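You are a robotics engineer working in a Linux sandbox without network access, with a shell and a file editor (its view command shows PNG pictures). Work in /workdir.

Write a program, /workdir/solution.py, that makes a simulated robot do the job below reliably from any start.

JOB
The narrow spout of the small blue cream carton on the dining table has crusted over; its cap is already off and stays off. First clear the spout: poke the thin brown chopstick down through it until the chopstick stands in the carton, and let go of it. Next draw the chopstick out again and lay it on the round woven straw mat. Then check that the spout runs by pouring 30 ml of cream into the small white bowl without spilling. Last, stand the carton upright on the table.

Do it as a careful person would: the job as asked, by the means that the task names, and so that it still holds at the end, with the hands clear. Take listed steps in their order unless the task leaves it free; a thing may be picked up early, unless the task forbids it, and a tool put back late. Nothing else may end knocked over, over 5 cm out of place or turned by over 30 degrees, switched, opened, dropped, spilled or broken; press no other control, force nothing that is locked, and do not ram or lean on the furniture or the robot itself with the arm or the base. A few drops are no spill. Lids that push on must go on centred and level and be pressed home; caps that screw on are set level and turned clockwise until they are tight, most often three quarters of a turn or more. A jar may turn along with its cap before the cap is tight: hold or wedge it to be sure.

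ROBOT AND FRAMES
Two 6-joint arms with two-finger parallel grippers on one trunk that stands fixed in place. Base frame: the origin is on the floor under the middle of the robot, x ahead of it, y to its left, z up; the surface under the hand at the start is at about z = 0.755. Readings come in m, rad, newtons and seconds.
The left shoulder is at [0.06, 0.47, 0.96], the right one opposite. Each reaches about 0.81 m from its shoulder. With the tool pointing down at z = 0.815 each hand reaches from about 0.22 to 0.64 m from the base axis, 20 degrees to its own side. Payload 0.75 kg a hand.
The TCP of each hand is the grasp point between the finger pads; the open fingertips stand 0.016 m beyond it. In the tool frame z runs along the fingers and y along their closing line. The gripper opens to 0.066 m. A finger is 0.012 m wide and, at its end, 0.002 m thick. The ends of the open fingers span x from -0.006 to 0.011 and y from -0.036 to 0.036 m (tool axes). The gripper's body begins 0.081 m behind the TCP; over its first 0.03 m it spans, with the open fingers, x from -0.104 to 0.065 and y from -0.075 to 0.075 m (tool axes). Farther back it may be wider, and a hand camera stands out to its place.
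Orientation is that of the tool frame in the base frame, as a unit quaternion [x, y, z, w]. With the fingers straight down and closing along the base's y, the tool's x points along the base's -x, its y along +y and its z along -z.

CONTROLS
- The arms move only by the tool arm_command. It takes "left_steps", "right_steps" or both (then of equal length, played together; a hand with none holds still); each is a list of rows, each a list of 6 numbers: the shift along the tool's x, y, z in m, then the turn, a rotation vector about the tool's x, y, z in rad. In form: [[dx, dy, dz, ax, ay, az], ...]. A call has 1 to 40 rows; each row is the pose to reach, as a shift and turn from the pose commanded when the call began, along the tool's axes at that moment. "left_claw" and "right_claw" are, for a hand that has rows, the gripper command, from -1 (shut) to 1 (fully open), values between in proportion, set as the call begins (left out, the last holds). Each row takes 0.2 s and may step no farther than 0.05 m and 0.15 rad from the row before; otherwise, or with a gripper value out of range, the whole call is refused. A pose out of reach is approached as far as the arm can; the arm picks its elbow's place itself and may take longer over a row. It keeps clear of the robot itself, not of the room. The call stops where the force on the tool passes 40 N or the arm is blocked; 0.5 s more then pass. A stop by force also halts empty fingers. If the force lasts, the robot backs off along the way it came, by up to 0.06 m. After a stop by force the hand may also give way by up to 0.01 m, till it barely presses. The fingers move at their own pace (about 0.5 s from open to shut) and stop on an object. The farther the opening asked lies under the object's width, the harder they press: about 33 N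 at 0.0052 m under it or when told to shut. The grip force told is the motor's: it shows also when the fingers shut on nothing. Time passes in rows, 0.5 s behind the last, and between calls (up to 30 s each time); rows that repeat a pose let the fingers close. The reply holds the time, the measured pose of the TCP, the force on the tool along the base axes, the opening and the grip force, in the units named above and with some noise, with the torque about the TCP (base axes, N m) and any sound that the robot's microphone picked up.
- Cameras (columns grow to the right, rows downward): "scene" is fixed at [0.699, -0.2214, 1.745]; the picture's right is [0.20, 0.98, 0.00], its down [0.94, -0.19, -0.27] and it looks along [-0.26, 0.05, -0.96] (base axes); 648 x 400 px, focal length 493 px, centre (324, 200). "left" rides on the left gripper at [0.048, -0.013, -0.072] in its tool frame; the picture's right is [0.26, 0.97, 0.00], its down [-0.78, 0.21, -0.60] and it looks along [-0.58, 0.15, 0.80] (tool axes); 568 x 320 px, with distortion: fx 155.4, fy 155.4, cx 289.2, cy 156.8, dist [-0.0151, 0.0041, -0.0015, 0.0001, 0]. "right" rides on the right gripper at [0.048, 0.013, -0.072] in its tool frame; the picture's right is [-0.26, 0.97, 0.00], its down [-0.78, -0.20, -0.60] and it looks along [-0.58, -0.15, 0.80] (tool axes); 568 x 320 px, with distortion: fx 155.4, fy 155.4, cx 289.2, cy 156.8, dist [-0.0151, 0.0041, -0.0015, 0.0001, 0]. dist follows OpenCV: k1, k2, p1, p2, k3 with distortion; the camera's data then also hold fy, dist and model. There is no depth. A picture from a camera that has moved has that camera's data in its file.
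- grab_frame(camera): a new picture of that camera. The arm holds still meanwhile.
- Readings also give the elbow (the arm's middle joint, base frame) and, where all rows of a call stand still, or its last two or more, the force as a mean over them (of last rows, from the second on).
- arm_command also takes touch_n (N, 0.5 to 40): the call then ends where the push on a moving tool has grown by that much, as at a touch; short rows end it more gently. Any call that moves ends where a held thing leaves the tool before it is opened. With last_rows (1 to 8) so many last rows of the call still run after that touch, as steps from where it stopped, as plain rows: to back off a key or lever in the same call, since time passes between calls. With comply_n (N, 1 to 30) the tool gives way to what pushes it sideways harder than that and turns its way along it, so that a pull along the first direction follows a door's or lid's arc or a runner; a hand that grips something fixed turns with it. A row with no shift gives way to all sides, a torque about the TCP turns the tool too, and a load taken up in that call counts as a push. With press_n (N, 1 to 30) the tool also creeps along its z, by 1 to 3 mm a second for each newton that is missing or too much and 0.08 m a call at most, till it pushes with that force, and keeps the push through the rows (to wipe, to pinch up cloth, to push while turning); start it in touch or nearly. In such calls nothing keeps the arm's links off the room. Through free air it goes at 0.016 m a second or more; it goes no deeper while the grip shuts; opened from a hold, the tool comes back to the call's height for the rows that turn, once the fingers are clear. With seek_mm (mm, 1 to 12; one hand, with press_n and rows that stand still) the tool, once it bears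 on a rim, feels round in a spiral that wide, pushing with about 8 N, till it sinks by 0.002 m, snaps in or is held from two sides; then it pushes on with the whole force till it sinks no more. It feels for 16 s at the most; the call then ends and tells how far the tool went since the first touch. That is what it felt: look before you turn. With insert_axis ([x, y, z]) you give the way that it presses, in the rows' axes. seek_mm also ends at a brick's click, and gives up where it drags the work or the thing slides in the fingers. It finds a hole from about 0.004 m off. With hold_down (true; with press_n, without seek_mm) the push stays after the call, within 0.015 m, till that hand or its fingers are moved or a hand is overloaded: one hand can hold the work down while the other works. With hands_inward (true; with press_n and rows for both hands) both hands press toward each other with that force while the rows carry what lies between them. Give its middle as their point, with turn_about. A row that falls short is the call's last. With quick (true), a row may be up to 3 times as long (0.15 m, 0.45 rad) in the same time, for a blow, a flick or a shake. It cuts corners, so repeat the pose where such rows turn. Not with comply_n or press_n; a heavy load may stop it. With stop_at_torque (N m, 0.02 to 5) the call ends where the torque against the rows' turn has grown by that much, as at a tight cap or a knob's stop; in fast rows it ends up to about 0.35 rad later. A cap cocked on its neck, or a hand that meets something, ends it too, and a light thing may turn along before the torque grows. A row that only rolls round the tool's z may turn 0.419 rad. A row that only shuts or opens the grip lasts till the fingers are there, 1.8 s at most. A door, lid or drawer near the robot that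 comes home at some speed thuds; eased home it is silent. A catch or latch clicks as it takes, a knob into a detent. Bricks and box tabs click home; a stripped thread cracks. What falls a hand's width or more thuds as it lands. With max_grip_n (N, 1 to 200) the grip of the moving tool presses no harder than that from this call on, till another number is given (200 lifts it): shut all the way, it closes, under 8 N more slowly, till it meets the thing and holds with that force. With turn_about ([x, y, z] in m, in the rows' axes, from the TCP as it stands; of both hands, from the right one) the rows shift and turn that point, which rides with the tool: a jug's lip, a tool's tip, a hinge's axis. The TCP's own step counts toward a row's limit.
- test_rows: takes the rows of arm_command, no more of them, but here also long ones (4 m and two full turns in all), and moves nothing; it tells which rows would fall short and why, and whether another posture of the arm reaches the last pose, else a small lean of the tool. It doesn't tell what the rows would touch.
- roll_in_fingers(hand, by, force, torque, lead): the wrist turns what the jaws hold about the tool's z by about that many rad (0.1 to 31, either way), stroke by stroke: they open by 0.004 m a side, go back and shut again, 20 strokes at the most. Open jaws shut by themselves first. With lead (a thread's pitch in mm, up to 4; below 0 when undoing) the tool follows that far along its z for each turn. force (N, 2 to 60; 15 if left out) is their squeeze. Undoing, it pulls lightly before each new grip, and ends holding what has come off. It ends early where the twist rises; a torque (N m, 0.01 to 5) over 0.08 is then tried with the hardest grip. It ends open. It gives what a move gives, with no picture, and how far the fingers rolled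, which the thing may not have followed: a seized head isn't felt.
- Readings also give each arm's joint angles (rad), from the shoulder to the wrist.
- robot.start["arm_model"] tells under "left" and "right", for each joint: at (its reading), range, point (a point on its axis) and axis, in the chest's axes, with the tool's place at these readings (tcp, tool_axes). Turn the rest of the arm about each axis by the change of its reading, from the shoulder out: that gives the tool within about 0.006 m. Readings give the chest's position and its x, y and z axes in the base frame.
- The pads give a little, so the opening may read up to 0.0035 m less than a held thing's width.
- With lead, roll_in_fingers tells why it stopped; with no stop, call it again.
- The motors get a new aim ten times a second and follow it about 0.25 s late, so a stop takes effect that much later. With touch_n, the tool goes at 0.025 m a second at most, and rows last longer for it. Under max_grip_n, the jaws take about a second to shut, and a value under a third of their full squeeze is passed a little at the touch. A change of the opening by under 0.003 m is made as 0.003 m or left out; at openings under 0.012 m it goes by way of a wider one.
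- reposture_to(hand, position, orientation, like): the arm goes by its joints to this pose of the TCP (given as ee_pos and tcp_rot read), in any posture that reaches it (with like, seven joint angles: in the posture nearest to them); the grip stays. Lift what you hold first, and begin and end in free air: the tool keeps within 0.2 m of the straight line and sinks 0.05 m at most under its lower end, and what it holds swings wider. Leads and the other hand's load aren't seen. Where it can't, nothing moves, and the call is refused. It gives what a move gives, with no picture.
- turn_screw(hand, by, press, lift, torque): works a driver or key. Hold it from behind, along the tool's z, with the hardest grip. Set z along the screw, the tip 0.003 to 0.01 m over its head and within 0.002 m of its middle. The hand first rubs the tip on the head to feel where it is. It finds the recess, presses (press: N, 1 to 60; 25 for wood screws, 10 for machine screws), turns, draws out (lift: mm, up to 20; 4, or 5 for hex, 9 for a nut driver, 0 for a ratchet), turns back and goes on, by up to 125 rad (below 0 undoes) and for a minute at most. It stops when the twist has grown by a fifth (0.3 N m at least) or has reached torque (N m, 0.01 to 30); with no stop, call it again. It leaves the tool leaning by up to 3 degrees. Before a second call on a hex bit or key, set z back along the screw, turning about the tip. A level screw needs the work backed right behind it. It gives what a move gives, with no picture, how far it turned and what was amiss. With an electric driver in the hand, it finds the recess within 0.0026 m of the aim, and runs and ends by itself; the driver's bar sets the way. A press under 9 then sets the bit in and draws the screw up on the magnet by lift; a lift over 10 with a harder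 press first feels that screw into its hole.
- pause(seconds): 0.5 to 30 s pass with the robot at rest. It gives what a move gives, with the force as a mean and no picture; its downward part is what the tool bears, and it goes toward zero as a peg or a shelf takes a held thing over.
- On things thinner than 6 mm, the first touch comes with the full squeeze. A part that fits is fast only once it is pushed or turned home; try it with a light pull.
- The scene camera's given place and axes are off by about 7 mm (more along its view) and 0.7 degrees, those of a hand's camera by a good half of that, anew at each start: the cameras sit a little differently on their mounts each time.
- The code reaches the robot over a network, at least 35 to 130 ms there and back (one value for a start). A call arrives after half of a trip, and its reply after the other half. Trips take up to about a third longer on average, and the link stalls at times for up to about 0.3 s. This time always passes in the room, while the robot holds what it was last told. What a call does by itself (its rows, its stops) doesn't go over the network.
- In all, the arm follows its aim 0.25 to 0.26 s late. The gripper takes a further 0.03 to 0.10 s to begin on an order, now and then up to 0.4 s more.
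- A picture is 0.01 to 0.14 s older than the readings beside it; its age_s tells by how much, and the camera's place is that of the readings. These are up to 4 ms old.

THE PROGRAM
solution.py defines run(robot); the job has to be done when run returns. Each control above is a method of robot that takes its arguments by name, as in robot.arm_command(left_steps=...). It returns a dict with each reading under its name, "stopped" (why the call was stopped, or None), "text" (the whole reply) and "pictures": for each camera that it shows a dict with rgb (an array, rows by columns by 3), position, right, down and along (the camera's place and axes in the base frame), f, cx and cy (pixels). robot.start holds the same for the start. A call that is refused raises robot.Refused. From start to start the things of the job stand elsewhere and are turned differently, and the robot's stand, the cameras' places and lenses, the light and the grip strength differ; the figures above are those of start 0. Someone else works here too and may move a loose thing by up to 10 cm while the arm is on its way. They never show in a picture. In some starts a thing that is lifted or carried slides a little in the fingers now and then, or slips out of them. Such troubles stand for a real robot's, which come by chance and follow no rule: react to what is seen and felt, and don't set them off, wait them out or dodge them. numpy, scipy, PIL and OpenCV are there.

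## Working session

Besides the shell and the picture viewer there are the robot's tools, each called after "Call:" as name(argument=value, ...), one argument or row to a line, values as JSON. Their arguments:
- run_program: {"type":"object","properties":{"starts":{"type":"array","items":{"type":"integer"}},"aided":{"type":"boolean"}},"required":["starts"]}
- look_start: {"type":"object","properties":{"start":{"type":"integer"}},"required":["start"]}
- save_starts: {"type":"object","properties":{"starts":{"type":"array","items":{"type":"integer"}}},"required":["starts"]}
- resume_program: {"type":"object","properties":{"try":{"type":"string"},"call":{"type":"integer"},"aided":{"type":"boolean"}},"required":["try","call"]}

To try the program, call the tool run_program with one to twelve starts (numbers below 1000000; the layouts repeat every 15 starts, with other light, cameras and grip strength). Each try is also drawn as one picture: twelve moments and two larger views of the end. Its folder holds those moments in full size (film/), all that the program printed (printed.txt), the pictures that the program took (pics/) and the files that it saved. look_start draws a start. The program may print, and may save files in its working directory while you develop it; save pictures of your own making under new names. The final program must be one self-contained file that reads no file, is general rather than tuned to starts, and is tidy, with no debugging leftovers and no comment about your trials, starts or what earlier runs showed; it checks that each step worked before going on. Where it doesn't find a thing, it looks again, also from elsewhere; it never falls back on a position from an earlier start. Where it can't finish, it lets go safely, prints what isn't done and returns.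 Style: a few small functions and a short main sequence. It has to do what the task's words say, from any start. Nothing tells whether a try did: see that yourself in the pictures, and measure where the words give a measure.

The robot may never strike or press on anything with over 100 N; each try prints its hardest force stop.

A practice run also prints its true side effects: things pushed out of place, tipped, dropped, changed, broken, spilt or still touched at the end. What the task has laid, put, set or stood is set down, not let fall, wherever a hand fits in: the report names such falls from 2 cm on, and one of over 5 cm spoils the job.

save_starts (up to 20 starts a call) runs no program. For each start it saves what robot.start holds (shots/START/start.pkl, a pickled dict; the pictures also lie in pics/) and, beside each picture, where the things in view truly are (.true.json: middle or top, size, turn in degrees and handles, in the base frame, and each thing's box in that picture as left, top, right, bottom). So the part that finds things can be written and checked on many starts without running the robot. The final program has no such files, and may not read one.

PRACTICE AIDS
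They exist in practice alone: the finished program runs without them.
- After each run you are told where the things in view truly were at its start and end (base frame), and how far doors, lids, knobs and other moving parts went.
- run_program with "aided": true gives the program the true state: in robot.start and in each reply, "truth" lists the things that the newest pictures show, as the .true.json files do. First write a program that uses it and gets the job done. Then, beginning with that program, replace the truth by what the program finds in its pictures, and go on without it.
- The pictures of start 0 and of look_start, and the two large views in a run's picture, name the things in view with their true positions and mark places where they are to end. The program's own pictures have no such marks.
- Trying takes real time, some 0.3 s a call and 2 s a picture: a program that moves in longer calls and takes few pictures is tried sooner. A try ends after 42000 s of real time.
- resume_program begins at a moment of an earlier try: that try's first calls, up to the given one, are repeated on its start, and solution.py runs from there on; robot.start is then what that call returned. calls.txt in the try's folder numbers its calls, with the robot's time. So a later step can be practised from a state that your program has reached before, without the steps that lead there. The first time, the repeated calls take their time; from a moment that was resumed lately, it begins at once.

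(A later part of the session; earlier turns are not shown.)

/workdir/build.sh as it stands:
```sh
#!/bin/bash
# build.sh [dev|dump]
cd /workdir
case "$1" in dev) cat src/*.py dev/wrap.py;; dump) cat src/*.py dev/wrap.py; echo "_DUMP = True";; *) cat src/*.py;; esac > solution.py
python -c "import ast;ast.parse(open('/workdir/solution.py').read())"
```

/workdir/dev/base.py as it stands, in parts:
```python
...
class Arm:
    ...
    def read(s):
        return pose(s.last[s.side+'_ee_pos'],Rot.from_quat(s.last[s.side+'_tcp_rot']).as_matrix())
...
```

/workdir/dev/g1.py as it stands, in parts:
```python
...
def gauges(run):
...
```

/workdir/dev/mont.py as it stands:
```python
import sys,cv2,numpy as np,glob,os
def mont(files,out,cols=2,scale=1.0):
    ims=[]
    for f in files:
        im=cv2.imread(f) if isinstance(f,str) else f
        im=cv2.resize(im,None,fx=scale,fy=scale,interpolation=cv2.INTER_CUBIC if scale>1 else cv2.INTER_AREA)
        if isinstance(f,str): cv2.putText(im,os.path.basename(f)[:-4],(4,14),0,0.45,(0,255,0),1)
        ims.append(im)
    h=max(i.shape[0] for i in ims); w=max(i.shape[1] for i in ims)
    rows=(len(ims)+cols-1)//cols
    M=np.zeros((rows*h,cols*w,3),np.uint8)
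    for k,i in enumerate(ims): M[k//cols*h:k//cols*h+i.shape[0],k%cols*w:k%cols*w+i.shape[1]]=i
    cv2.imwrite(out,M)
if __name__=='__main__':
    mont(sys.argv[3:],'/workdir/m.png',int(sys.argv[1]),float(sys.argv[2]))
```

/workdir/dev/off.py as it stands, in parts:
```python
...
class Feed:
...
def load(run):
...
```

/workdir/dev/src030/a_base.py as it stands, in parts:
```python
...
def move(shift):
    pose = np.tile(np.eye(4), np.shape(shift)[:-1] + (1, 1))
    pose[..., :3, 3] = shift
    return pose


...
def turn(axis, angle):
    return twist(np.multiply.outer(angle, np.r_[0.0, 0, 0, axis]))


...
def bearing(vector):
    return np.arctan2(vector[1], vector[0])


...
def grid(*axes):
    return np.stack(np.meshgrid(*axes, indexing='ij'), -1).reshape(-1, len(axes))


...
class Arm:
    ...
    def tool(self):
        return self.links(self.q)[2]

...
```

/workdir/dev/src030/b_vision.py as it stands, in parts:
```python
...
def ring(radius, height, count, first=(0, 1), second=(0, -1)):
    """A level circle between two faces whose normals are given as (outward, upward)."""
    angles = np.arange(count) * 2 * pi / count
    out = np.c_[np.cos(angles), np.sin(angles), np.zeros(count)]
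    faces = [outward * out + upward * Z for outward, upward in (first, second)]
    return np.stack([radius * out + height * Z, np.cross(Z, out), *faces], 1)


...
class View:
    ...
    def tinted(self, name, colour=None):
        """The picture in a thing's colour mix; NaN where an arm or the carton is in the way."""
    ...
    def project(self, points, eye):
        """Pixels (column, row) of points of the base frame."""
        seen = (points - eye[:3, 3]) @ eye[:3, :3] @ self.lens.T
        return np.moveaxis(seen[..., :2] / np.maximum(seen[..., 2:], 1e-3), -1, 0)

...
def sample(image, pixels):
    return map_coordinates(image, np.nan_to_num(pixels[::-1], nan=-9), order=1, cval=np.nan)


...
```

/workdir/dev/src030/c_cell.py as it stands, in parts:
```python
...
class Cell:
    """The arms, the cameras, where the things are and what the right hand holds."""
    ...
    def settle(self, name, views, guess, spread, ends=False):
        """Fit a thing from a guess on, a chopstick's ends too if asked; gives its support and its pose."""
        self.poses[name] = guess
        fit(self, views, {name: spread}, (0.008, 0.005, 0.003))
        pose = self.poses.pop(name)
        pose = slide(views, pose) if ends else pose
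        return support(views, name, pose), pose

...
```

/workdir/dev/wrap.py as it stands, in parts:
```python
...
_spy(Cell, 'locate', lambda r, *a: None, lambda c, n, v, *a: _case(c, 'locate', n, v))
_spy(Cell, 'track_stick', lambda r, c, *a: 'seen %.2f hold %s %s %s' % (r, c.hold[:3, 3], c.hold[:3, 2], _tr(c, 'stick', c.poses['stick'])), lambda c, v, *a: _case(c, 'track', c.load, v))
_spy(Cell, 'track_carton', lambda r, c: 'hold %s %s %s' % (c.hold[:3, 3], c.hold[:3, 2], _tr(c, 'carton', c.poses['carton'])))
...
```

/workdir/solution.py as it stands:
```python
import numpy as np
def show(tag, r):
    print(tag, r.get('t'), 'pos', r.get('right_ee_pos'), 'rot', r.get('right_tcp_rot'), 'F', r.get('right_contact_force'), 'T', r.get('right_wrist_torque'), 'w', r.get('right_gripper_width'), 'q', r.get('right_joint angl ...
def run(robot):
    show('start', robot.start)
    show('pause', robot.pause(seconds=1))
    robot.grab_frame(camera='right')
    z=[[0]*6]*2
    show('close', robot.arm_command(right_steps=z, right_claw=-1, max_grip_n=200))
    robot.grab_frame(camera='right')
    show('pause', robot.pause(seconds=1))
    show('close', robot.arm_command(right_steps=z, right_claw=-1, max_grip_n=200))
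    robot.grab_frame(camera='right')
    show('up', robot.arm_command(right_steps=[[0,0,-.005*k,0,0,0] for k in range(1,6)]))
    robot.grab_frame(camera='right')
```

```bash
cd /workdir/dev && export OMP_NUM_THREADS=1 OPENBLAS_NUM_THREADS=1 && cd .. && ./build.sh && cd dev && cat > x7.py <<'E'
from off import *
import sys
for run in sorted(glob.glob('/workdir/runs/'+sys.argv[1]+'_*')):
    st,log,C=pickle.load(open(f'{run}/log.pkl','rb')); txt=open(f'{run}/verbose.txt').read().splitlines()
    if not C: continue
    cell=Cell(Feed(st))
    for n,e in C[0]['errors'].items(): cell.errors[n][:]=e
    for i,(n,kw,r) in enumerate(log):
        if n=='arm_command' and kw.get('right_claw')==-1 and kw.get('max_grip_n')==200 and r:
            zs=[];fs=[]
            for j in range(i-3,i+1):
                if log[j][0]=='arm_command': cell.reading.update(log[j][2]); T=cell.right.tool(); zs.append(((T@[0,0,.016,1])[2]-TABLE)*1e3); fs.append(log[j][2]['right_contact_force'][2])
            if T[2,3]>.8 or i>len(log)-15: continue
            h=[l for l in txt if 'track_stick' in l and int(l.split()[0])>i][:3]
            hz=[float(l.split('[')[1].split(']')[0].split()[2])*1e3 for l in h]
            print(run[-12:],i+1,'r %.2f'%norm(T[:2,3]-cell.right.shoulder[:2]),'tip z',np.array(zs).round(1),'Fz',fs,'hold z',np.round(np.mean(hz),1) if r['right_gripper_width']>.0007 else 'MISS')
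E
timeout 500 python x7.py 031; timeout 500 python x7.py '02[69]'; sed -n '105,135p' ../runs/030_start107/calls.txt | tr '\n' ';'; echo; grep -n -B12 -A25 "FAILURE" ../runs/031_start104/verbose.txt | cut -c1-200; grep -n "choose" ../runs/031_start106/verbose.txt | tail -8
```

```text
031_start104 122 r 0.43 tip z [3.4 0.6 0.6 0.1] Fz [4.7, 12.1, 7.9, 13.3] hold z 13.9
031_start106 120 r 0.48 tip z [-1.4 -1.3] Fz [6.2, 5.9] hold z 13.9
031_start107 154 r 0.41 tip z [ 0.5 -1.1 -0.9] Fz [4.8, 8.3, 9.9] hold z 20.7
031_start110 122 r 0.46 tip z [0.5 0.5 0.5 0.5] Fz [11.8, 12.2, 14.4, 13.1] hold z 13.1
/026_start45 121 r 0.33 tip z [-0.6  0.1  0.1  0.2] Fz [12.6, -6.9, -7.7, 0.1] hold z 16.4
/026_start48 155 r 0.29 tip z [0.4 0.1 0.4] Fz [13.3, 19.1, 18.5] hold z 15.2
/026_start50 121 r 0.46 tip z [2.4 0.1 0.1] Fz [5.3, 6.7, 7.6] hold z 13.7
/026_start55 121 r 0.31 tip z [-0.7 -0.7 -0.7] Fz [7.7, 4.2, 7.9] hold z 14.0
/026_start57 122 r 0.53 tip z [3.9 1.5 0.9 1.2] Fz [4.8, 3.5, -1.7, -0.3] hold z 16.4
/026_start58 121 r 0.49 tip z [ 3.3 -0.1 -0.6] Fz [5.0, 6.0, 8.5] hold z 12.7
/026_start59 121 r 0.43 tip z [6.3 0.7 0.7] Fz [6.0, 6.7, 9.3] hold z 12.5
/026_start60 119 r 0.34 tip z [-0.3 -0.3] Fz [9.9, 9.6] hold z 15.1
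/026_start62 122 r 0.35 tip z [-0.8 -0.6  0.1 -0.3] Fz [9.6, 9.9, -7.9, -1.0] hold z 16.5
/026_start63 122 r 0.46 tip z [ 2.6  0.3 -0.4 -0.1] Fz [4.9, 3.1, 4.0, 5.2] hold z 11.6
/026_start70 120 r 0.32 tip z [-0.8 -1.4] Fz [4.8, 7.5] hold z 15.0
/026_start76 121 r 0.48 tip z [ 2.8 -0.3 -0.3] Fz [5.1, 4.6, 4.2] hold z 13.6
/029_start55 118 r 0.31 tip z [ 0.5 -0.4] Fz [5.1, 5.3] hold z 15.1
/029_start57 122 r 0.53 tip z [3.9 1.5 0.4 1.5] Fz [5.3, 5.8, 8.8, 7.6] hold z 16.1
/029_start61 122 r 0.48 tip z [ 2.6  1.4 -0.3 -1.3] Fz [4.2, 3.3, 4.4, 5.5] hold z 13.3
/029_start64 120 r 0.43 tip z [0.3 0.1] Fz [6.8, 7.3] hold z 15.6
/029_start65 120 r 0.46 tip z [0.7 0.7] Fz [10.7, 7.7] hold z 13.2
/029_start66 121 r 0.31 tip z [ 0.5 -1.1  0.2  4.7] Fz [7.0, 6.1, -11.1, -2.9] hold z MISS
/029_start66 193 r 0.30 tip z [-1.7  0.2 -0.2  0.4] Fz [6.7, -8.8, -10.0, -2.2] hold z 16.1
/029_start67 121 r 0.51 tip z [ 4.4 -0.2  0.3] Fz [4.4, 6.6, 5.2] hold z 15.2
/029_start68 120 r 0.37 tip z [ 0.2 -0.6] Fz [6.4, 5.3] hold z 11.9
/029_start69 122 r 0.33 tip z [ 2.4  0.5 -1.4 -1.4] Fz [6.1, 6.4, 5.7, 7.5] hold z 13.7
/029_start71 122 r 0.44 tip z [3.6 0.7 0.7 0.7] Fz [3.8, 4.7, 11.0, 11.7] hold z 15.1
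/029_start72 122 r 0.52 tip z [5.4 1.5 1.  1. ] Fz [4.5, 7.1, 8.3, 8.3] hold z 14.0
/029_start73 122 r 0.49 tip z [2.7 1.  1.3 1.5] Fz [5.2, 6.8, 4.2, 5.6] hold z 13.3
105 179.9 s arm_command;106 181.1 s arm_command;107 187.0 s arm_command;108 188.1 s pause;109 188.2 s grab_frame;110 188.2 s grab_frame;111 188.4 s grab_frame;112 190.9 s arm_command;113 191.7 s arm_command;114 192.5 s arm_command;115 193.5 s pause;116 193.6 s grab_frame;117 193.7 s grab_frame;118 193.8 s grab_frame;119 198.4 s arm_command;120 199.2 s arm_command;121 200.0 s arm_command;122 200.9 s arm_command;123 202.4 s pause;124 203.6 s arm_command;125 206.4 s arm_command;126 207.2 s reposture_to;127 213.1 s arm_command;128 214.2 s pause;129 214.3 s grab_frame;130 214.4 s grab_frame;131 214.5 s grab_frame;132 216.3 s pause;133 216.4 s grab_frame;134 216.5 s grab_frame;135 216.6 s grab_frame;
115-309 tip to 87.0 is 86.9 ml 2.0 t 428
116-312 settle bowl 0.28 [ 0.652  -0.1957  0.7517] z [0. 0. 1.] err [ 5. -3. -3.] tilt 0
117-312 tip to 88.5 is 88.0 ml 8.2 t 431
118-315 settle bowl 0.20 [ 0.6517 -0.1959  0.7521] z [0. 0. 1.] err [ 5. -3. -3.] tilt 0
119-315 tip to 88.5 is 88.8 ml 0.0 t 434
120-318 settle bowl 0.22 [ 0.6515 -0.1959  0.752 ] z [0. 0. 1.] err [ 5. -3. -3.] tilt 0
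121-318 tip to 88.5 is 88.8 ml 7.2 t 436
122-321 settle bowl 0.20 [ 0.6519 -0.1956  0.7515] z [0. 0. 1.] err [ 5. -3. -3.] tilt 0
123-321 tip to 88.5 is 88.5 ml 11.5 t 439
124-324 tip to 81.5 is 81.4 ml 14.2 t 445
125-327 tip to 77.5 is 77.6 ml 14.0 t 448
126-331 settle bowl 0.10 [ 0.651  -0.1968  0.7527] z [0. 0. 1.] err [ 4. -4. -2.] tilt 0
127:331 FAILURE pour_cream the bowl is not under the spout
128-337 settle bowl 0.89 [ 0.6514 -0.1938  0.755 ] z [0. 0. 1.] err [ 4. -1.  0.] tilt 0
129-337 settle bowl 0.89 [ 0.6514 -0.1938  0.755 ] z [0. 0. 1.] err [ 4. -1.  0.] tilt 0
130-339 track_carton hold [-0.0971 -0.      0.0264] [ 0.9659  0.     -0.2588] err [ 4.  0. -2.] tilt 1
131-339 choose right cost 0.05 q [ 0.41  0.54  1.88  0.51 -0.63  2.75]
132-346 settle bowl 0.32 [ 0.652  -0.1958  0.7516] z [0. 0. 1.] err [ 5. -3. -3.] tilt 0
133-346 tip to 90.0 is 89.7 ml 0.0 t 478
134-349 tip to 90.0 is 90.6 ml 0.0 t 480
135-352 settle bowl 0.30 [ 0.6517 -0.1957  0.7518] z [0. 0. 1.] err [ 5. -3. -3.] tilt 0
136-352 tip to 90.0 is 89.8 ml 0.0 t 483
137-355 settle bowl 0.27 [ 0.6518 -0.1955  0.7517] z [0. 0. 1.] err [ 5. -2. -3.] tilt 0
138-355 tip to 90.0 is 89.9 ml 25.0 t 486
139-358 tip to 83.0 is 83.3 ml 28.5 t 491
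140-361 tip to 79.0 is 78.8 ml 27.0 t 494
141-364 tip to 66.0 is 66.0 ml 26.8 t 499
142-365 pour_cream DONE t 503
143-367 track_carton hold [-0.0969 -0.      0.0267] [ 0.9638  0.     -0.2665] err [ 4. -1. -2.] tilt 1
144-367 choose right cost 0.05 q [ 0.4   0.54  1.88  0.49 -0.62  2.78]
145-370 track_carton hold [-0.0974 -0.      0.0272] [ 0.9638  0.     -0.2665] err [ 5. -1. -2.] tilt 0
146-370 choose right cost 0.02 q [ 0.7   0.47  2.03  0.84 -0.8   2.63]
147-381 settle carton 0.62 [ 0.5315 -0.1803  0.7545] z [ 0.01 -0.    1.  ] err [ 4. -1.  0.] tilt 0
148-381 settle carton 0.63 [ 0.532  -0.1807  0.755 ] z [0. 0. 1.] err [ 4. -1.  1.] tilt 0
149-382 stand_carton DONE t 530
150-383 choose right cost 0.50 q [ 0.29  0.85  1.01  0.48  0.73 -0.81]
151-bowl grip 0.004
152-dumped 0.8191788972939498 0.0038
77:208 choose right cost 0.00 q [ 0.82  0.89  0.92  0.23  0.69 -0.38]
85:228 choose right cost 0.10 q [0.52 0.6  1.7  2.78 0.51 0.25]
88:233 choose right cost 0.10 q [0.54 0.6  1.71 2.88 0.5  0.18]
95:253 choose right cost 0.30 q [0.55 0.79 1.41 2.85 0.39 0.22]
99:260 choose right cost 0.10 q [-0.04  0.97  1.01  1.48  1.07  1.23]
136:372 choose right cost 0.15 q [-0.04  0.96  1.02  1.49  1.08  1.21]
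138:375 choose right cost 0.13 q [0.56 0.73 1.41 2.79 0.32 0.28]
142:388 choose right cost 0.15 q [ 0.3   0.76  1.09  0.04  0.89 -0.12]
```

```bash
cd /workdir/dev && export OMP_NUM_THREADS=1 OPENBLAS_NUM_THREADS=1 && cat g1.py; cat off.py; python g1.py 031_104 | tail -30
```

```text
from off import *
def gauges(run):
    st,log,C=pickle.load(open(f'{run}/log.pkl','rb')); f=Feed(st)
    for l in open(f'{run}/verbose.txt'):
        if ' tip to' not in l: continue
        w=l.split(); call=int(w[0]); c=[c for c in C if c['call']<call][-1]
        cell=Cell(f); cell.poses=dict(c['poses']); cell.load,cell.hold=c['load'],c['hold']
        for n,e in c['errors'].items(): cell.errors[n][:]=e
        f.r=log[call-1][2]; cell.reading.update(lastr(log,call)); v=View(cell,'right'); v.call=call; v.t=cell.reading['t']; v.tilt=float(w[3]); v.ml=float(w[7])
        if cell.load!='carton': continue
        cell.feel(); yield cell,v
def curve(cell,view):
    seen, bowl = cell.settle('bowl', [view], cell.poses['bowl'], np.array([0.01, 0.01, 0.002, 0, 0, 0]))
    volumes, spokes = np.arange(2, 80, 0.25), ring(1, 0, 72)[:, 0]
    heights, radii = (np.interp(volumes, POOL[:, 0], column)[:, None, None] for column in POOL.T[1:])
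    image = view.tinted('bowl', (0.33, 0.33, 0.33))
    inside, outside = (sample(image, view.project(bowl[:3, 3] + heights * Z + (radii + step) * spokes, view.eye())) for step in (-0.0006, 0.0006))
    edge = np.nansum(np.clip(inside - outside, -8, 8), 1) / (np.isfinite(inside - outside).sum(1) + 10)
    return bowl,volumes,gaussian_filter1d(edge, 3),inside-outside
def pic(cell,v,size=300):
    bowl,vol,edge,_=curve(cell,v); ml=vol[edge.argmax()]
    rim=v.project(bowl[:3,3]+ring(.0452,BOWL_RIM,40)[:,0],v.eye()); c=(rim.min(1)+rim.max(1))/2; h=(rim.max(1)-rim.min(1)).max()/2+4; S=size/(2*h)
    M=np.array([[S,0,size/2-S*c[0]],[0,S,size/2-S*c[1]]]); g=v.rgb[:,:,::-1]; m=np.percentile(cv2.getRectSubPix(g.copy(),(int(h),int(h)),tuple(map(float,c))),[2,99.5])
    im=np.clip((cv2.warpAffine(g,M,(size,size),flags=cv2.INTER_CUBIC)-m[0]+20)*255/(m[1]-m[0]+25),0,255).astype(np.uint8)
    for p in v.project(bowl[:3,3]+ring(np.interp(ml,POOL[:,0],POOL[:,2]),np.interp(ml,POOL[:,0],POOL[:,1]),16)[:,0],v.eye()).T: cv2.circle(im,tuple((M@[*p,1]).astype(int)),1,(0,0,255),-1)
    cv2.polylines(im,[np.c_[vol*size/60,size-10-edge*12].astype(np.int32)],False,(255,0,0),1)
    cv2.putText(im,f'{v.call} {v.tilt:.0f} {ml:.1f} e{edge.max():.1f}',(4,14),0,.5,(0,160,0),2); return im
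if __name__=='__main__':
    ims=[]
    for a in sys.argv[1:]:
        r,*k=a.split(':'); G=list(gauges(f'/workdir/runs/{r[:3]}_start{r[4:]}')); lo=int(k[0]) if k else -4
        ims+=[pic(*g) for g in G[lo:][:4]]
    mont(ims,'/workdir/m.png',4)
import sys,json,pickle,time,glob,os
import numpy as np
sys.path.insert(0,'/workdir/dev')
from mont import mont
for f in sorted(glob.glob('/workdir/src/*.py')): exec(compile(open(f).read(),f,'exec'))
np.set_printoptions(precision=2,suppress=True,linewidth=180)
def layout(s):
    T={t['name']:t for t in json.load(open(f'/workdir/shots/{s%15}/pics/000_scene.true.json'))['things']}
    P={}
    for n,k in (('mat','woven place mat'),('bowl','ramekin'),('carton','heavy cream carton'),('stick','chopstick'),('cap','lid')):
        if k not in T: continue
        t=T[k]; P[n]=move([*t['centre'][:2],TABLE])@turn(Z,radians(t['yaw']))
    P['stick']=P['stick']@move(.003*Z)@turn(X,pi/2)
    return P
class Feed:
    def __init__(s,start): s.start=start
    def grab_frame(s,camera): return s.r
def load(run):
    st,log=pickle.load(open(f'/workdir/runs/{run}/log.pkl','rb'))[:2]
    f=Feed(st); cell=Cell(f); views=[]
    for i,(name,kw,r) in enumerate(log):
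        if r is None: continue
        if name=='grab_frame':
            f.r=r; v=View(cell,kw['camera']); v.raw=r['pictures'][kw['camera']]; v.call=i+1; v.truth=r.get('truth'); views.append(v)
        else: cell.reading.update(r)
    return cell,views,log
def show(v,poses=None,S=2,mask='mat'):
    im=np.clip(v.rgb[:,:,::-1],0,255).copy()
    if mask: im[np.isnan(v.tinted(mask))]+=(0,0,50)
    im=cv2.resize(np.clip(im,0,255).astype(np.uint8),None,fx=S,fy=S,interpolation=cv2.INTER_CUBIC)
    for n,P in (poses or v.cell.poses).items():
        px,nr,sc=v.trace(SHAPES[n],P[None]); vt=votes(v,n,P[None],.0015)[0]
        for p,w in zip(px[:,0].T,vt):
            if np.isfinite(w): cv2.circle(im,tuple((((p+.5)*S-.5)*16).astype(int)),int(12*S),(0,255,0) if w>0 else (255,0,255),-1,cv2.LINE_AA,4)
    cv2.putText(im,f'{v.camera} {getattr(v,"call","")}',(4,16),0,.55,(0,255,255),1)
    return im
def compare(cell,P):
    ns=[n for n in ('mat','bowl','carton','cap','stick') if n in cell.poses and n in P]
    A=np.array([cell.poses[n][:2,3] for n in ns]); B=np.array([P[n][:2,3] for n in ns])
    a,b=A[:3]-A[:3].mean(0),B[:3]-B[:3].mean(0); ang=np.arctan2((a[:,0]*b[:,1]-a[:,1]*b[:,0]).sum(),(a*b).sum())
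    R=turn(Z,ang)[:2,:2]; E=((A-A[:3].mean(0))@R.T+B[:3].mean(0)-B)*1e3
    yaw=(np.degrees(bearing(cell.poses['carton'][:,0])+ang-bearing(P['carton'][:,0]))+45)%90-45
    sy=(np.degrees(bearing(cell.poses['stick'][:,2])+ang-bearing(P['stick'][:,2]))+90)%180-90 if 'stick' in ns else 0
    return ' '.join(f'{n} {e[0]:.1f},{e[1]:.1f}' for n,e in zip(ns,E))+f' cyaw {yaw:.1f} syaw {sy:.1f} gauge {np.degrees(ang):.1f}'
NM={'mat':'woven place mat','bowl':'ramekin','carton':'heavy cream carton','stick':'chopstick','cap':'lid'}
def cases(run,name=None,kind=None,calls=None):
    st,log,C=pickle.load(open(f'{run}/log.pkl','rb')); f=Feed(st)
    for c in C:
        if (name and c['name']!=name) or (kind and c['kind']!=kind) or (calls and c['call'] not in calls): continue
        cell=Cell(f); cell.poses=dict(c['poses']); cell.load,cell.hold=c['load'],c['hold']
        for k,e in c['errors'].items(): cell.errors[k][:]=e
        pass
        V=[]
        for call,cam,post in c['views']:
            f.r=log[call-1][2]; cell.reading.update(lastr(log,call)); v=View(cell,cam); v.call=call; V.append(v)
        cell.reading.update(lastr(log,c['call']))
        yield c,cell,V
def crop(v,pose,name='stick',size=300,mask='stick',dots=True):
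    px=v.trace(SHAPES[name],pose[None])[0][:,0]; H,W=v.rgb.shape[:2]
    ok=np.isfinite(px[0])&(px[0]>-20)&(px[0]<W+20)&(px[1]>-20)&(px[1]<H+20)
    if not ok.any(): return np.zeros((size,size,3),np.uint8)
    px=px[:,ok]; c=(px.min(1)+px.max(1))/2; h=max((px.max(1)-px.min(1)).max()/2+15,30); S=int(np.clip(size/(2*h)+1,1,5))
    im=show(v,{name:pose} if dots else {name:move([9,9,9])},S,mask)
    im=cv2.resize(cv2.getRectSubPix(im,(int(2*h*S),)*2,tuple(map(float,c*S))),(size,size),interpolation=cv2.INTER_AREA)
    cv2.putText(im,f'{v.camera} {v.call}',(4,14),0,.45,(0,255,255),1); return im
def lastr(log,call): return next((r for n,k,r in log[:call][::-1] if r and n!='grab_frame'),{})
```

View /workdir/m.png

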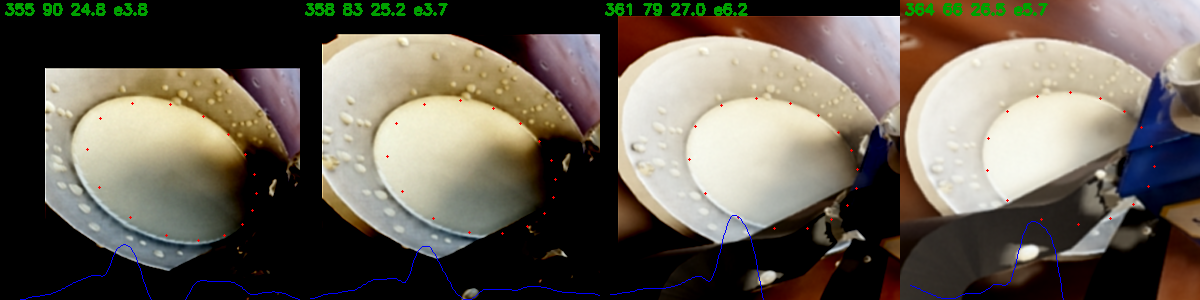

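```bash
cd /workdir/dev && export OMP_NUM_THREADS=1 OPENBLAS_NUM_THREADS=1 && cat > g2.py <<'E'
from g1 import *
ims=[]
for run in sorted(glob.glob('/workdir/runs/029_*'))+sorted(glob.glob('/workdir/runs/031_*')):
    G=list(gauges(run)); cell,v=max(G,key=lambda g:g[1].tilt)
    bowl=cell.poses['bowl']; seen,b=cell.settle('bowl',[v],bowl,np.array([.01,.01,.002,0,0,0]))
    rim=v.project(b[:3,3]+ring(.0452,BOWL_RIM,40)[:,0],v.eye())
    print(run[-12:],'tilt %.0f'%v.tilt,'f %.0f cx %.0f cy %.0f'%(v.lens[0,0],v.lens[0,2],v.lens[1,2]),'seen %.2f'%seen,'rim x',rim[0].min().round(),rim[0].max().round(),'y',rim[1].min().round(),rim[1].max().round(),'hold',(cell.hold[:3,3]*1e3).round(),cell.hold[:3,2].round(2),'spout-bowl',((cell.poses['carton']@move(SPOUT*Z)-b)[:3,3]*1e3).round(), 'mount',(v.mount[:3,3]*1e3).round())
    im=np.clip(v.rgb[:,:,::-1],0,255).astype(np.uint8).copy(); cv2.putText(im,run[-12:],(300,300),0,.6,(0,255,0),2); ims.append(im)
mont(ims[-8:],'/workdir/m.png',2,1)
E
timeout 560 python g2.py
```

```text
/029_start55 tilt 90 f 155 cx 289 cy 156 seen 0.63 rim x -4.0 229.0 y -3.0 201.0 hold [-97.  -0.  25.] [ 0.97  0.   -0.26] spout-bowl [  6.   6. 104.] mount [ 48.  13. -74.]
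/029_start57 tilt 91 f 155 cx 289 cy 156 seen 0.29 rim x -5.0 247.0 y -21.0 212.0 hold [-97.   0.  26.] [ 0.97  0.   -0.26] spout-bowl [ 2.  8. 87.] mount [ 49.  14. -72.]
/029_start61 tilt 92 f 155 cx 289 cy 156 seen 0.63 rim x 23.0 239.0 y -14.0 191.0 hold [-99.   0.  27.] [ 0.97  0.   -0.26] spout-bowl [ 5. -0. 92.] mount [ 47.  14. -72.]
/029_start64 tilt 90 f 155 cx 289 cy 156 seen 0.60 rim x -9.0 244.0 y -47.0 194.0 hold [-96.   0.  27.] [ 0.96  0.   -0.27] spout-bowl [-5.  4. 89.] mount [ 49.  14. -72.]
/029_start65 tilt 90 f 155 cx 289 cy 156 seen 0.63 rim x 20.0 243.0 y -7.0 202.0 hold [-97.  -0.  27.] [ 0.96  0.   -0.27] spout-bowl [ 0. -0. 89.] mount [ 48.  14. -73.]
/029_start66 tilt 92 f 155 cx 289 cy 156 seen 0.53 rim x 104.0 258.0 y -15.0 174.0 hold [-97.   0.  26.] [ 0.97  0.   -0.26] spout-bowl [-7.  2. 82.] mount [ 47.  13. -73.]
/029_start67 tilt 88 f 155 cx 289 cy 156 seen 0.75 rim x 51.0 240.0 y 10.0 193.0 hold [-96.   0.  27.] [ 0.96  0.   -0.27] spout-bowl [ 3.  5. 99.] mount [ 48.  13. -74.]
/029_start68 tilt 92 f 155 cx 289 cy 156 seen 0.57 rim x 61.0 257.0 y -62.0 169.0 hold [-97.   0.  26.] [ 0.97  0.   -0.26] spout-bowl [-6. -2. 80.] mount [ 48.  13. -73.]
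/029_start69 tilt 91 f 155 cx 289 cy 156 seen 0.56 rim x 5.0 238.0 y -7.0 202.0 hold [-97.  -0.  26.] [ 0.97  0.   -0.26] spout-bowl [ 1.  2. 88.] mount [ 49.  13. -73.]
/029_start71 tilt 90 f 155 cx 289 cy 156 seen 0.54 rim x -3.0 225.0 y -22.0 176.0 hold [-96.  -0.  25.] [ 0.97  0.   -0.26] spout-bowl [ -0.   3. 106.] mount [ 48.  12. -74.]
/029_start72 tilt 91 f 155 cx 289 cy 156 seen 0.57 rim x 8.0 225.0 y -9.0 181.0 hold [-98.  -0.  26.] [ 0.97  0.   -0.26] spout-bowl [ -0.   3. 106.] mount [ 48.  13. -74.]
/029_start73 tilt 92 f 155 cx 289 cy 156 seen 0.40 rim x -10.0 229.0 y -17.0 191.0 hold [-99.  -0.  30.] [ 0.96  0.   -0.29] spout-bowl [ -1.   1. 100.] mount [ 48.  14. -72.]
031_start104 tilt 90 f 155 cx 289 cy 156 seen 0.31 rim x -38.0 232.0 y -36.0 192.0 hold [-98.  -0.  26.] [ 0.97  0.   -0.26] spout-bowl [-1.  4. 97.] mount [ 49.  14. -72.]
031_start106 tilt 92 f 155 cx 289 cy 156 seen 0.59 rim x -21.0 239.0 y -48.0 190.0 hold [-97.   0.  26.] [ 0.97  0.   -0.26] spout-bowl [-1.  1. 88.] mount [ 47.  14. -72.]
031_start107 tilt 91 f 155 cx 289 cy 156 seen 0.68 rim x 81.0 253.0 y 8.0 195.0 hold [-97.   0.  26.] [ 0.97  0.   -0.26] spout-bowl [-4.  5. 84.] mount [ 49.  13. -74.]
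031_start110 tilt 92 f 155 cx 289 cy 156 seen 0.45 rim x 2.0 228.0 y -25.0 180.0 hold [-97.   0.  26.] [ 0.97  0.   -0.26] spout-bowl [ -3.   4. 104.] mount [ 47.  14. -72.]
```

View /workdir/m.png

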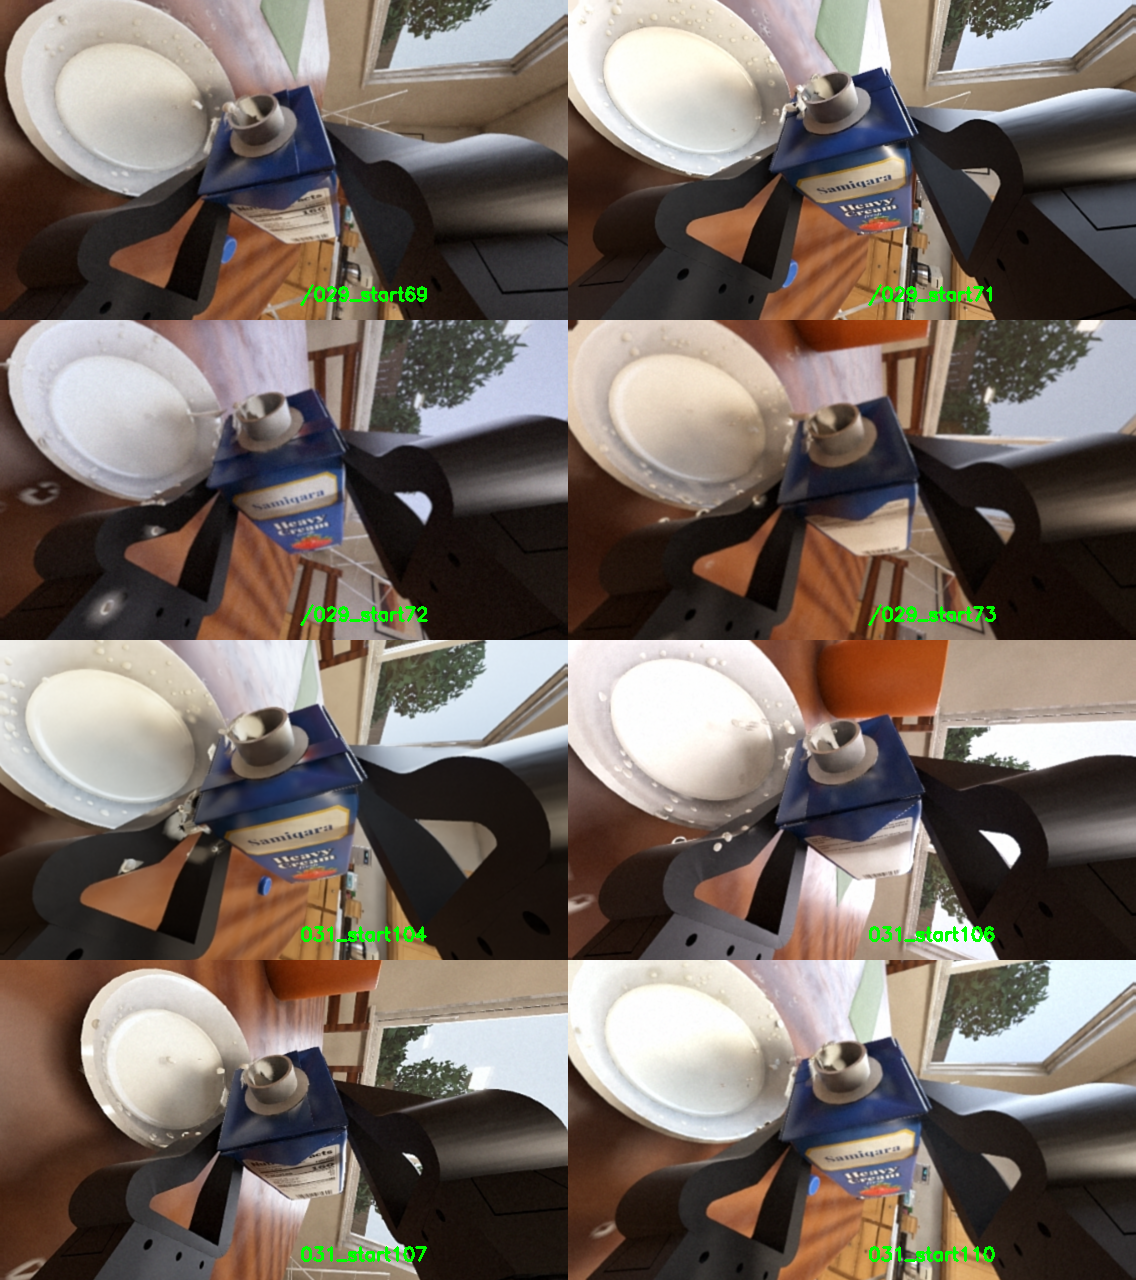

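```bash
cd /workdir/dev && export OMP_NUM_THREADS=1 OPENBLAS_NUM_THREADS=1 && nproc && cat > g3.py <<'E'
from g1 import *
for run in sorted(glob.glob('/workdir/runs/029_*'))+sorted(glob.glob('/workdir/runs/031_*')):
    G=list(gauges(run)); out=run[-12:]
    for cell,v in (G[0],max(G,key=lambda g:g[1].tilt)):
        bowl=cell.poses['bowl']; seen,b=cell.settle('bowl',[v],bowl,np.array([.01,.01,.002,0,0,0])); T=cell.right.tool(); e=v.eye()
        H=turn(Z,bearing(T[:3,2]))
        out+=' | tilt %.0f seen %.2f pitch %.1f'%(v.tilt,seen,np.degrees(np.arcsin(-T[2,2])))+f" cam-bowl {((inv(H)@(e-b)[:,3])[:3]*1e3).round()} spout {((inv(H)@(cell.poses['carton']@move(SPOUT*Z)-b)[:,3])[:3]*1e3).round()} dz {(b[2,3]-TABLE)*1e3:.1f}"
    print(out)
E
timeout 560 python g3.py
```

```text
1
/029_start55 | tilt 66 seen 0.68 pitch 19.2 cam-bowl [-46.  18. 141.] spout [  6.   7. 106.] dz -0.4 | tilt 90 seen 0.63 pitch 19.1 cam-bowl [-55.  25. 131.] spout [ -1.   9. 104.] dz -2.8
/029_start57 | tilt 66 seen 0.68 pitch 19.4 cam-bowl [-45.  15. 142.] spout [  7.   5. 110.] dz -2.7 | tilt 91 seen 0.29 pitch 19.9 cam-bowl [-51.  23. 116.] spout [ 2.  8. 87.] dz -1.2
/029_start61 | tilt 66 seen 0.68 pitch 19.7 cam-bowl [-53.  13. 150.] spout [  7.  -3. 106.] dz -0.7 | tilt 92 seen 0.63 pitch 19.5 cam-bowl [-59.  21. 127.] spout [ 4. -2. 92.] dz -0.8
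/029_start64 | tilt 66 seen 0.70 pitch 19.5 cam-bowl [-47.   9. 140.] spout [  5.   3. 107.] dz -1.5 | tilt 90 seen 0.60 pitch 20.1 cam-bowl [-55.  18. 118.] spout [-2.  6. 89.] dz -1.4
/029_start65 | tilt 66 seen 0.71 pitch 19.7 cam-bowl [-47.  13. 148.] spout [  5.  -2. 106.] dz -0.9 | tilt 90 seen 0.63 pitch 19.6 cam-bowl [-55.  23. 122.] spout [ 0. -0. 89.] dz -1.1
/029_start66 | tilt 66 seen 0.70 pitch 19.9 cam-bowl [-61.  12. 149.] spout [  2.   0. 105.] dz -0.4 | tilt 92 seen 0.53 pitch 20.6 cam-bowl [-72.  22. 118.] spout [-6.  4. 82.] dz -0.3
/029_start67 | tilt 66 seen 0.70 pitch 19.8 cam-bowl [-53.  14. 148.] spout [  4.   0. 108.] dz -0.6 | tilt 88 seen 0.75 pitch 20.1 cam-bowl [-60.  25. 131.] spout [-2.  5. 99.] dz -1.1
/029_start68 | tilt 66 seen 0.68 pitch 20.0 cam-bowl [-56.   8. 143.] spout [  3.   0. 104.] dz 0.4 | tilt 92 seen 0.57 pitch 21.0 cam-bowl [-66.  14. 114.] spout [-6.  0. 80.] dz -0.1
/029_start69 | tilt 66 seen 0.70 pitch 20.0 cam-bowl [-47.  10. 150.] spout [  4.  -1. 105.] dz 0.4 | tilt 91 seen 0.56 pitch 19.9 cam-bowl [-54.  22. 126.] spout [-0.  2. 88.] dz -0.0
/029_start71 | tilt 66 seen 0.70 pitch 19.8 cam-bowl [-52.   2. 145.] spout [  6.  -3. 105.] dz -1.4 | tilt 90 seen 0.54 pitch 19.2 cam-bowl [-62.  14. 141.] spout [ -2.   2. 106.] dz -3.3
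/029_start72 | tilt 66 seen 0.68 pitch 20.2 cam-bowl [-55.   7. 145.] spout [  4.   1. 103.] dz -2.3 | tilt 91 seen 0.57 pitch 19.3 cam-bowl [-61.  17. 141.] spout [ -1.   3. 106.] dz -2.4
/029_start73 | tilt 66 seen 0.68 pitch 20.3 cam-bowl [-50.  12. 142.] spout [  2.   0. 102.] dz -1.0 | tilt 92 seen 0.40 pitch 19.4 cam-bowl [-56.  21. 133.] spout [ -1.   1. 100.] dz -1.1
031_start104 | tilt 66 seen 0.68 pitch 19.8 cam-bowl [-46.   4. 142.] spout [  6.  -0. 107.] dz -1.7 | tilt 90 seen 0.31 pitch 19.5 cam-bowl [-54.  14. 129.] spout [-2.  3. 97.] dz -3.4
031_start106 | tilt 66 seen 0.68 pitch 20.2 cam-bowl [-47.  10. 144.] spout [  5.   2. 105.] dz -0.8 | tilt 92 seen 0.59 pitch 20.4 cam-bowl [-55.  17. 122.] spout [-0.  1. 88.] dz -1.0
031_start107 | tilt 66 seen 0.68 pitch 19.7 cam-bowl [-52.  19. 148.] spout [  6.   5. 106.] dz -2.3 | tilt 91 seen 0.68 pitch 20.7 cam-bowl [-62.  28. 120.] spout [-2.  6. 84.] dz -2.5
031_start110 | tilt 66 seen 0.71 pitch 19.6 cam-bowl [-50.   9. 144.] spout [  4.  -2. 106.] dz -0.6 | tilt 92 seen 0.45 pitch 19.1 cam-bowl [-61.  18. 135.] spout [ -5.   1. 104.] dz -2.6
```

```bash
cd /workdir/dev && export OMP_NUM_THREADS=1 OPENBLAS_NUM_THREADS=1 && cat > g4.py <<'E'
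from g1 import *
D={}
for run in sorted(glob.glob('/workdir/runs/02[469]_*'))+sorted(glob.glob('/workdir/runs/031_*')):
    rows=[]; last=None
    try:
      for cell,v in gauges(run):
        if last is not None and norm(last[:2,3]-cell.poses['bowl'][:2,3])<.012: cell.poses['bowl']=last
        seen,bowl=cell.settle('bowl',[v],cell.poses['bowl'],np.array([.01,.01,.002,0,0,0])); last=move(TABLE*Z-bowl[2,3]*Z)@bowl
        if v.tilt<76 and not (rows and rows[-1]['tilt']>76): continue
        volumes, spokes = np.arange(2, 80, 0.25), ring(1, 0, 72)[:, 0]
        heights, radii = (np.interp(volumes, POOL[:, 0], column)[:, None, None] for column in POOL.T[1:])
        image = v.tinted('bowl', (0.33, 0.33, 0.33)); E=[]; eye=v.eye()
        for o in grid(np.arange(-2,3)*.0007,np.arange(-2,3)*.0007,[0]):
            a,b=(sample(image, v.project(bowl[:3, 3]+o + heights * Z + (radii + step) * spokes, eye)) for step in (-0.0006, 0.0006))
            E.append(gaussian_filter1d(np.nansum(np.clip(a-b, -8, 8), 1) / (np.isfinite(a-b).sum(1) + 10),3))
        rows.append(dict(tilt=v.tilt,ml=v.ml,seen=seen,E=np.array(E),call=v.call))
    except Exception as e: print(run,e)
    D[run.split('/')[-1]]=rows; print(run,len(rows),flush=True)
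pickle.dump(D,open('g4.pkl','wb'))
E
timeout 575 python g4.py | tail -3
```

```text
/workdir/runs/031_start106 27
/workdir/runs/031_start107 22
/workdir/runs/031_start110 23
```

```bash
cd /workdir/dev && export OMP_NUM_THREADS=1 OPENBLAS_NUM_THREADS=1 && cat > g5.py <<'E'
import pickle,numpy as np
D=pickle.load(open('g4.pkl','rb')); vol=np.arange(2,80,.25); thr=np.interp(vol,[10,20],[1.9,2.5])
O=np.stack(np.meshgrid(np.arange(-2,3),np.arange(-2,3),indexing='ij'),-1).reshape(-1,2); R=np.hypot(*O.T)
def A(E): e=E[12]-thr; return vol[e.argmax()] if e.max()>0 else 0
def B(E,p=.3): e=(E-p*R[:,None]).max(0)-thr; return vol[e.argmax()] if e.max()>0 else 0
for run,rows in D.items():
    a=[A(r['E']) for r in rows]; b=[B(r['E']) for r in rows]
    k=next((i for i,(x,y) in enumerate(zip(a,b)) if x or y),len(rows))
    print(run[:3]+run[9:],' '.join('%.0f:%.0f'%(r['tilt'],x)+('' if abs(x-y)<1.6 else '/%.0f'%y) for r,x,y in list(zip(rows,a,b))[k:]))
E
python g5.py
```

```text
02441 88:4 90:4/6 92:8 92:12 92:14 92:15 84:22 92:28 85:24 92:31 85:28 93:34 86:28/31 66:30
02445 87:3 88:7 88:11 88:12 88:12 82:22 89:26 82:25 90:30 83:28 90:32 83:31 66:29
02446 88:2 90:9 92:18 92:0/23 92:26 84:31 66:31
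02447 88:2 90:6 90:10 90:12/14 90:20 83:21 91:26 84:24 92:32 85:31 66:31
02448 93:4 94:10 94:13 94:14/16 94:18 88:28 95:32 88:28 66:28
02450 
02451 88:6 88:8 88:10 88:11 82:20 90:26 83:24 90:30 83:28 90:35 83:35 66:35
02452 87:2 88:7 88:8 88:10 88:10 82:18 90:26 83:24 90:32 83:32 66:32
02453 90:4 90:7 90:8 90:10 83:16 92:22 84:19 93:31 86:30 66:30
02454 87:2 88:3 90:8 90:11/16 90:16 90:14/17 83:24 91:30 84:25 91:32 84:29 66:29
02455 
02456 88:3 90:9 90:11 90:16/14 90:22 83:21/24 91:29 84:25/27 92:33 84:29/32 66:28
02645 88:6 88:8 88:10 88:10 82:18 90:24 83:22 91:31 84:30 66:28
02648 88:7/2 88:2 88:4 88:5 82:10 90:15 90:18 83:16 91:26 84:26 92:35 85:34 66:34
02650 88:2 90:8 90:4 90:5 90:7 83:12 92:20 84:19 93:28/30 86:26 93:33 86:31 66:29
02655 90:7 90:10 90:12 83:21 66:19
02657 
02658 90:5 90:7 90:9 90:10 83:20 91:25 84:22 92:29 85:26 92:36 85:35 66:34
02659 88:6/2 90:8 90:9 90:11 90:12 83:22 91:27 84:25 91:32 84:31 66:29
02660 87:4 88:4 90:8 90:11 90:12 90:13 83:24 91:30 84:26 91:34 84:31 66:30
02662 88:0/2 90:4 92:12 92:17 92:18 92:30 84:30 66:28
02663 88:4 90:8 90:12 90:16 90:17 83:28 66:25
02670 88:0/2 90:6 90:8 90:10 90:11 83:20 91:25 84:23 92:32 85:30 66:28
02676 88:2/4 90:5 90:7 90:8 90:10 83:16 91:23 84:22 92:32 85:30 66:31
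02955 86:2 87:7 87:2 87:4 87:0/4 80:10 76:10/7 88:15 88:17 88:20 82:16 78:16 90:28 83:24 79:24 90:34 83:30 79:29 66:29
02957 87:0/2 88:2 90:11/9 90:10 90:21/23 83:21 79:21 91:28 84:26 80:26 91:26/30 84:27 80:28 66:28
02961 88:0/7 90:7 90:10 90:20 83:18 79:18 91:24 84:23 80:22 92:30 85:29 81:29 66:28
02964 87:2 88:2 90:10 90:12 90:15 90:16 83:25 79:25 90:30 83:28 79:28 66:28
02965 87:4 88:4 90:10 90:13 90:17 90:17 83:26 79:26 90:29 83:27 79:26 90:32 83:30 79:30 66:28
02966 88:4 90:4 90:6 90:6/8 90:6 83:15 79:15 91:22 84:22 80:22 92:30 85:29 81:30 66:30
02967 86:0/4 87:2 88:12/15 88:24/16 82:27 78:27 66:24
02968 88:2 90:7 90:9 90:10 90:10/16 83:20 79:19 91:25 84:24 80:24 92:23 84:23 80:24 92:27 85:26 81:25 92:30 85:26 81:26 92:32 86:28 82:28 66:29
02969 87:0/5 88:4 88:6 88:7 88:8 82:16 78:16 90:23 83:20 79:21 91:31 84:28 80:28 66:28
02971 87:0/7 88:6 88:8 88:10 88:11 82:18/17 78:19/16 90:27 82:25 78:24 90:31 83:28 79:28 66:28
02972 87:5/2 87:3 87:2 87:7 80:7 76:7 88:6 88:9 88:10 88:10 82:18 78:17 90:23 83:22 79:22 90:27 84:24 80:24 91:32 84:34 80:34 66:33
02973 88:2 90:6 90:8 90:10 90:10 83:18 79:18 91:23 84:21 80:20 92:29 85:28 81:27 66:28
031104 87:2 88:8 88:0/5 88:8 88:12/9 82:14 78:14 90:0/26 90:0/30 90:0/32 90:25/28 83:25/28 79:27 66:26
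031106 88:6 88:2 88:2 88:2 82:8 78:7 90:7 90:9 90:10 90:10 83:18 79:18 91:23 84:21 80:20 92:30 85:28 81:28 66:28
031107 88:2 90:7 90:10 90:10 90:11/16 83:20 79:20 91:28 84:26 80:26 91:34 84:32 80:32 66:33
031110 92:7 92:10 92:12 92:14 84:23 80:22 92:27 85:25 81:24 92:32 86:28 82:28 66:29
```

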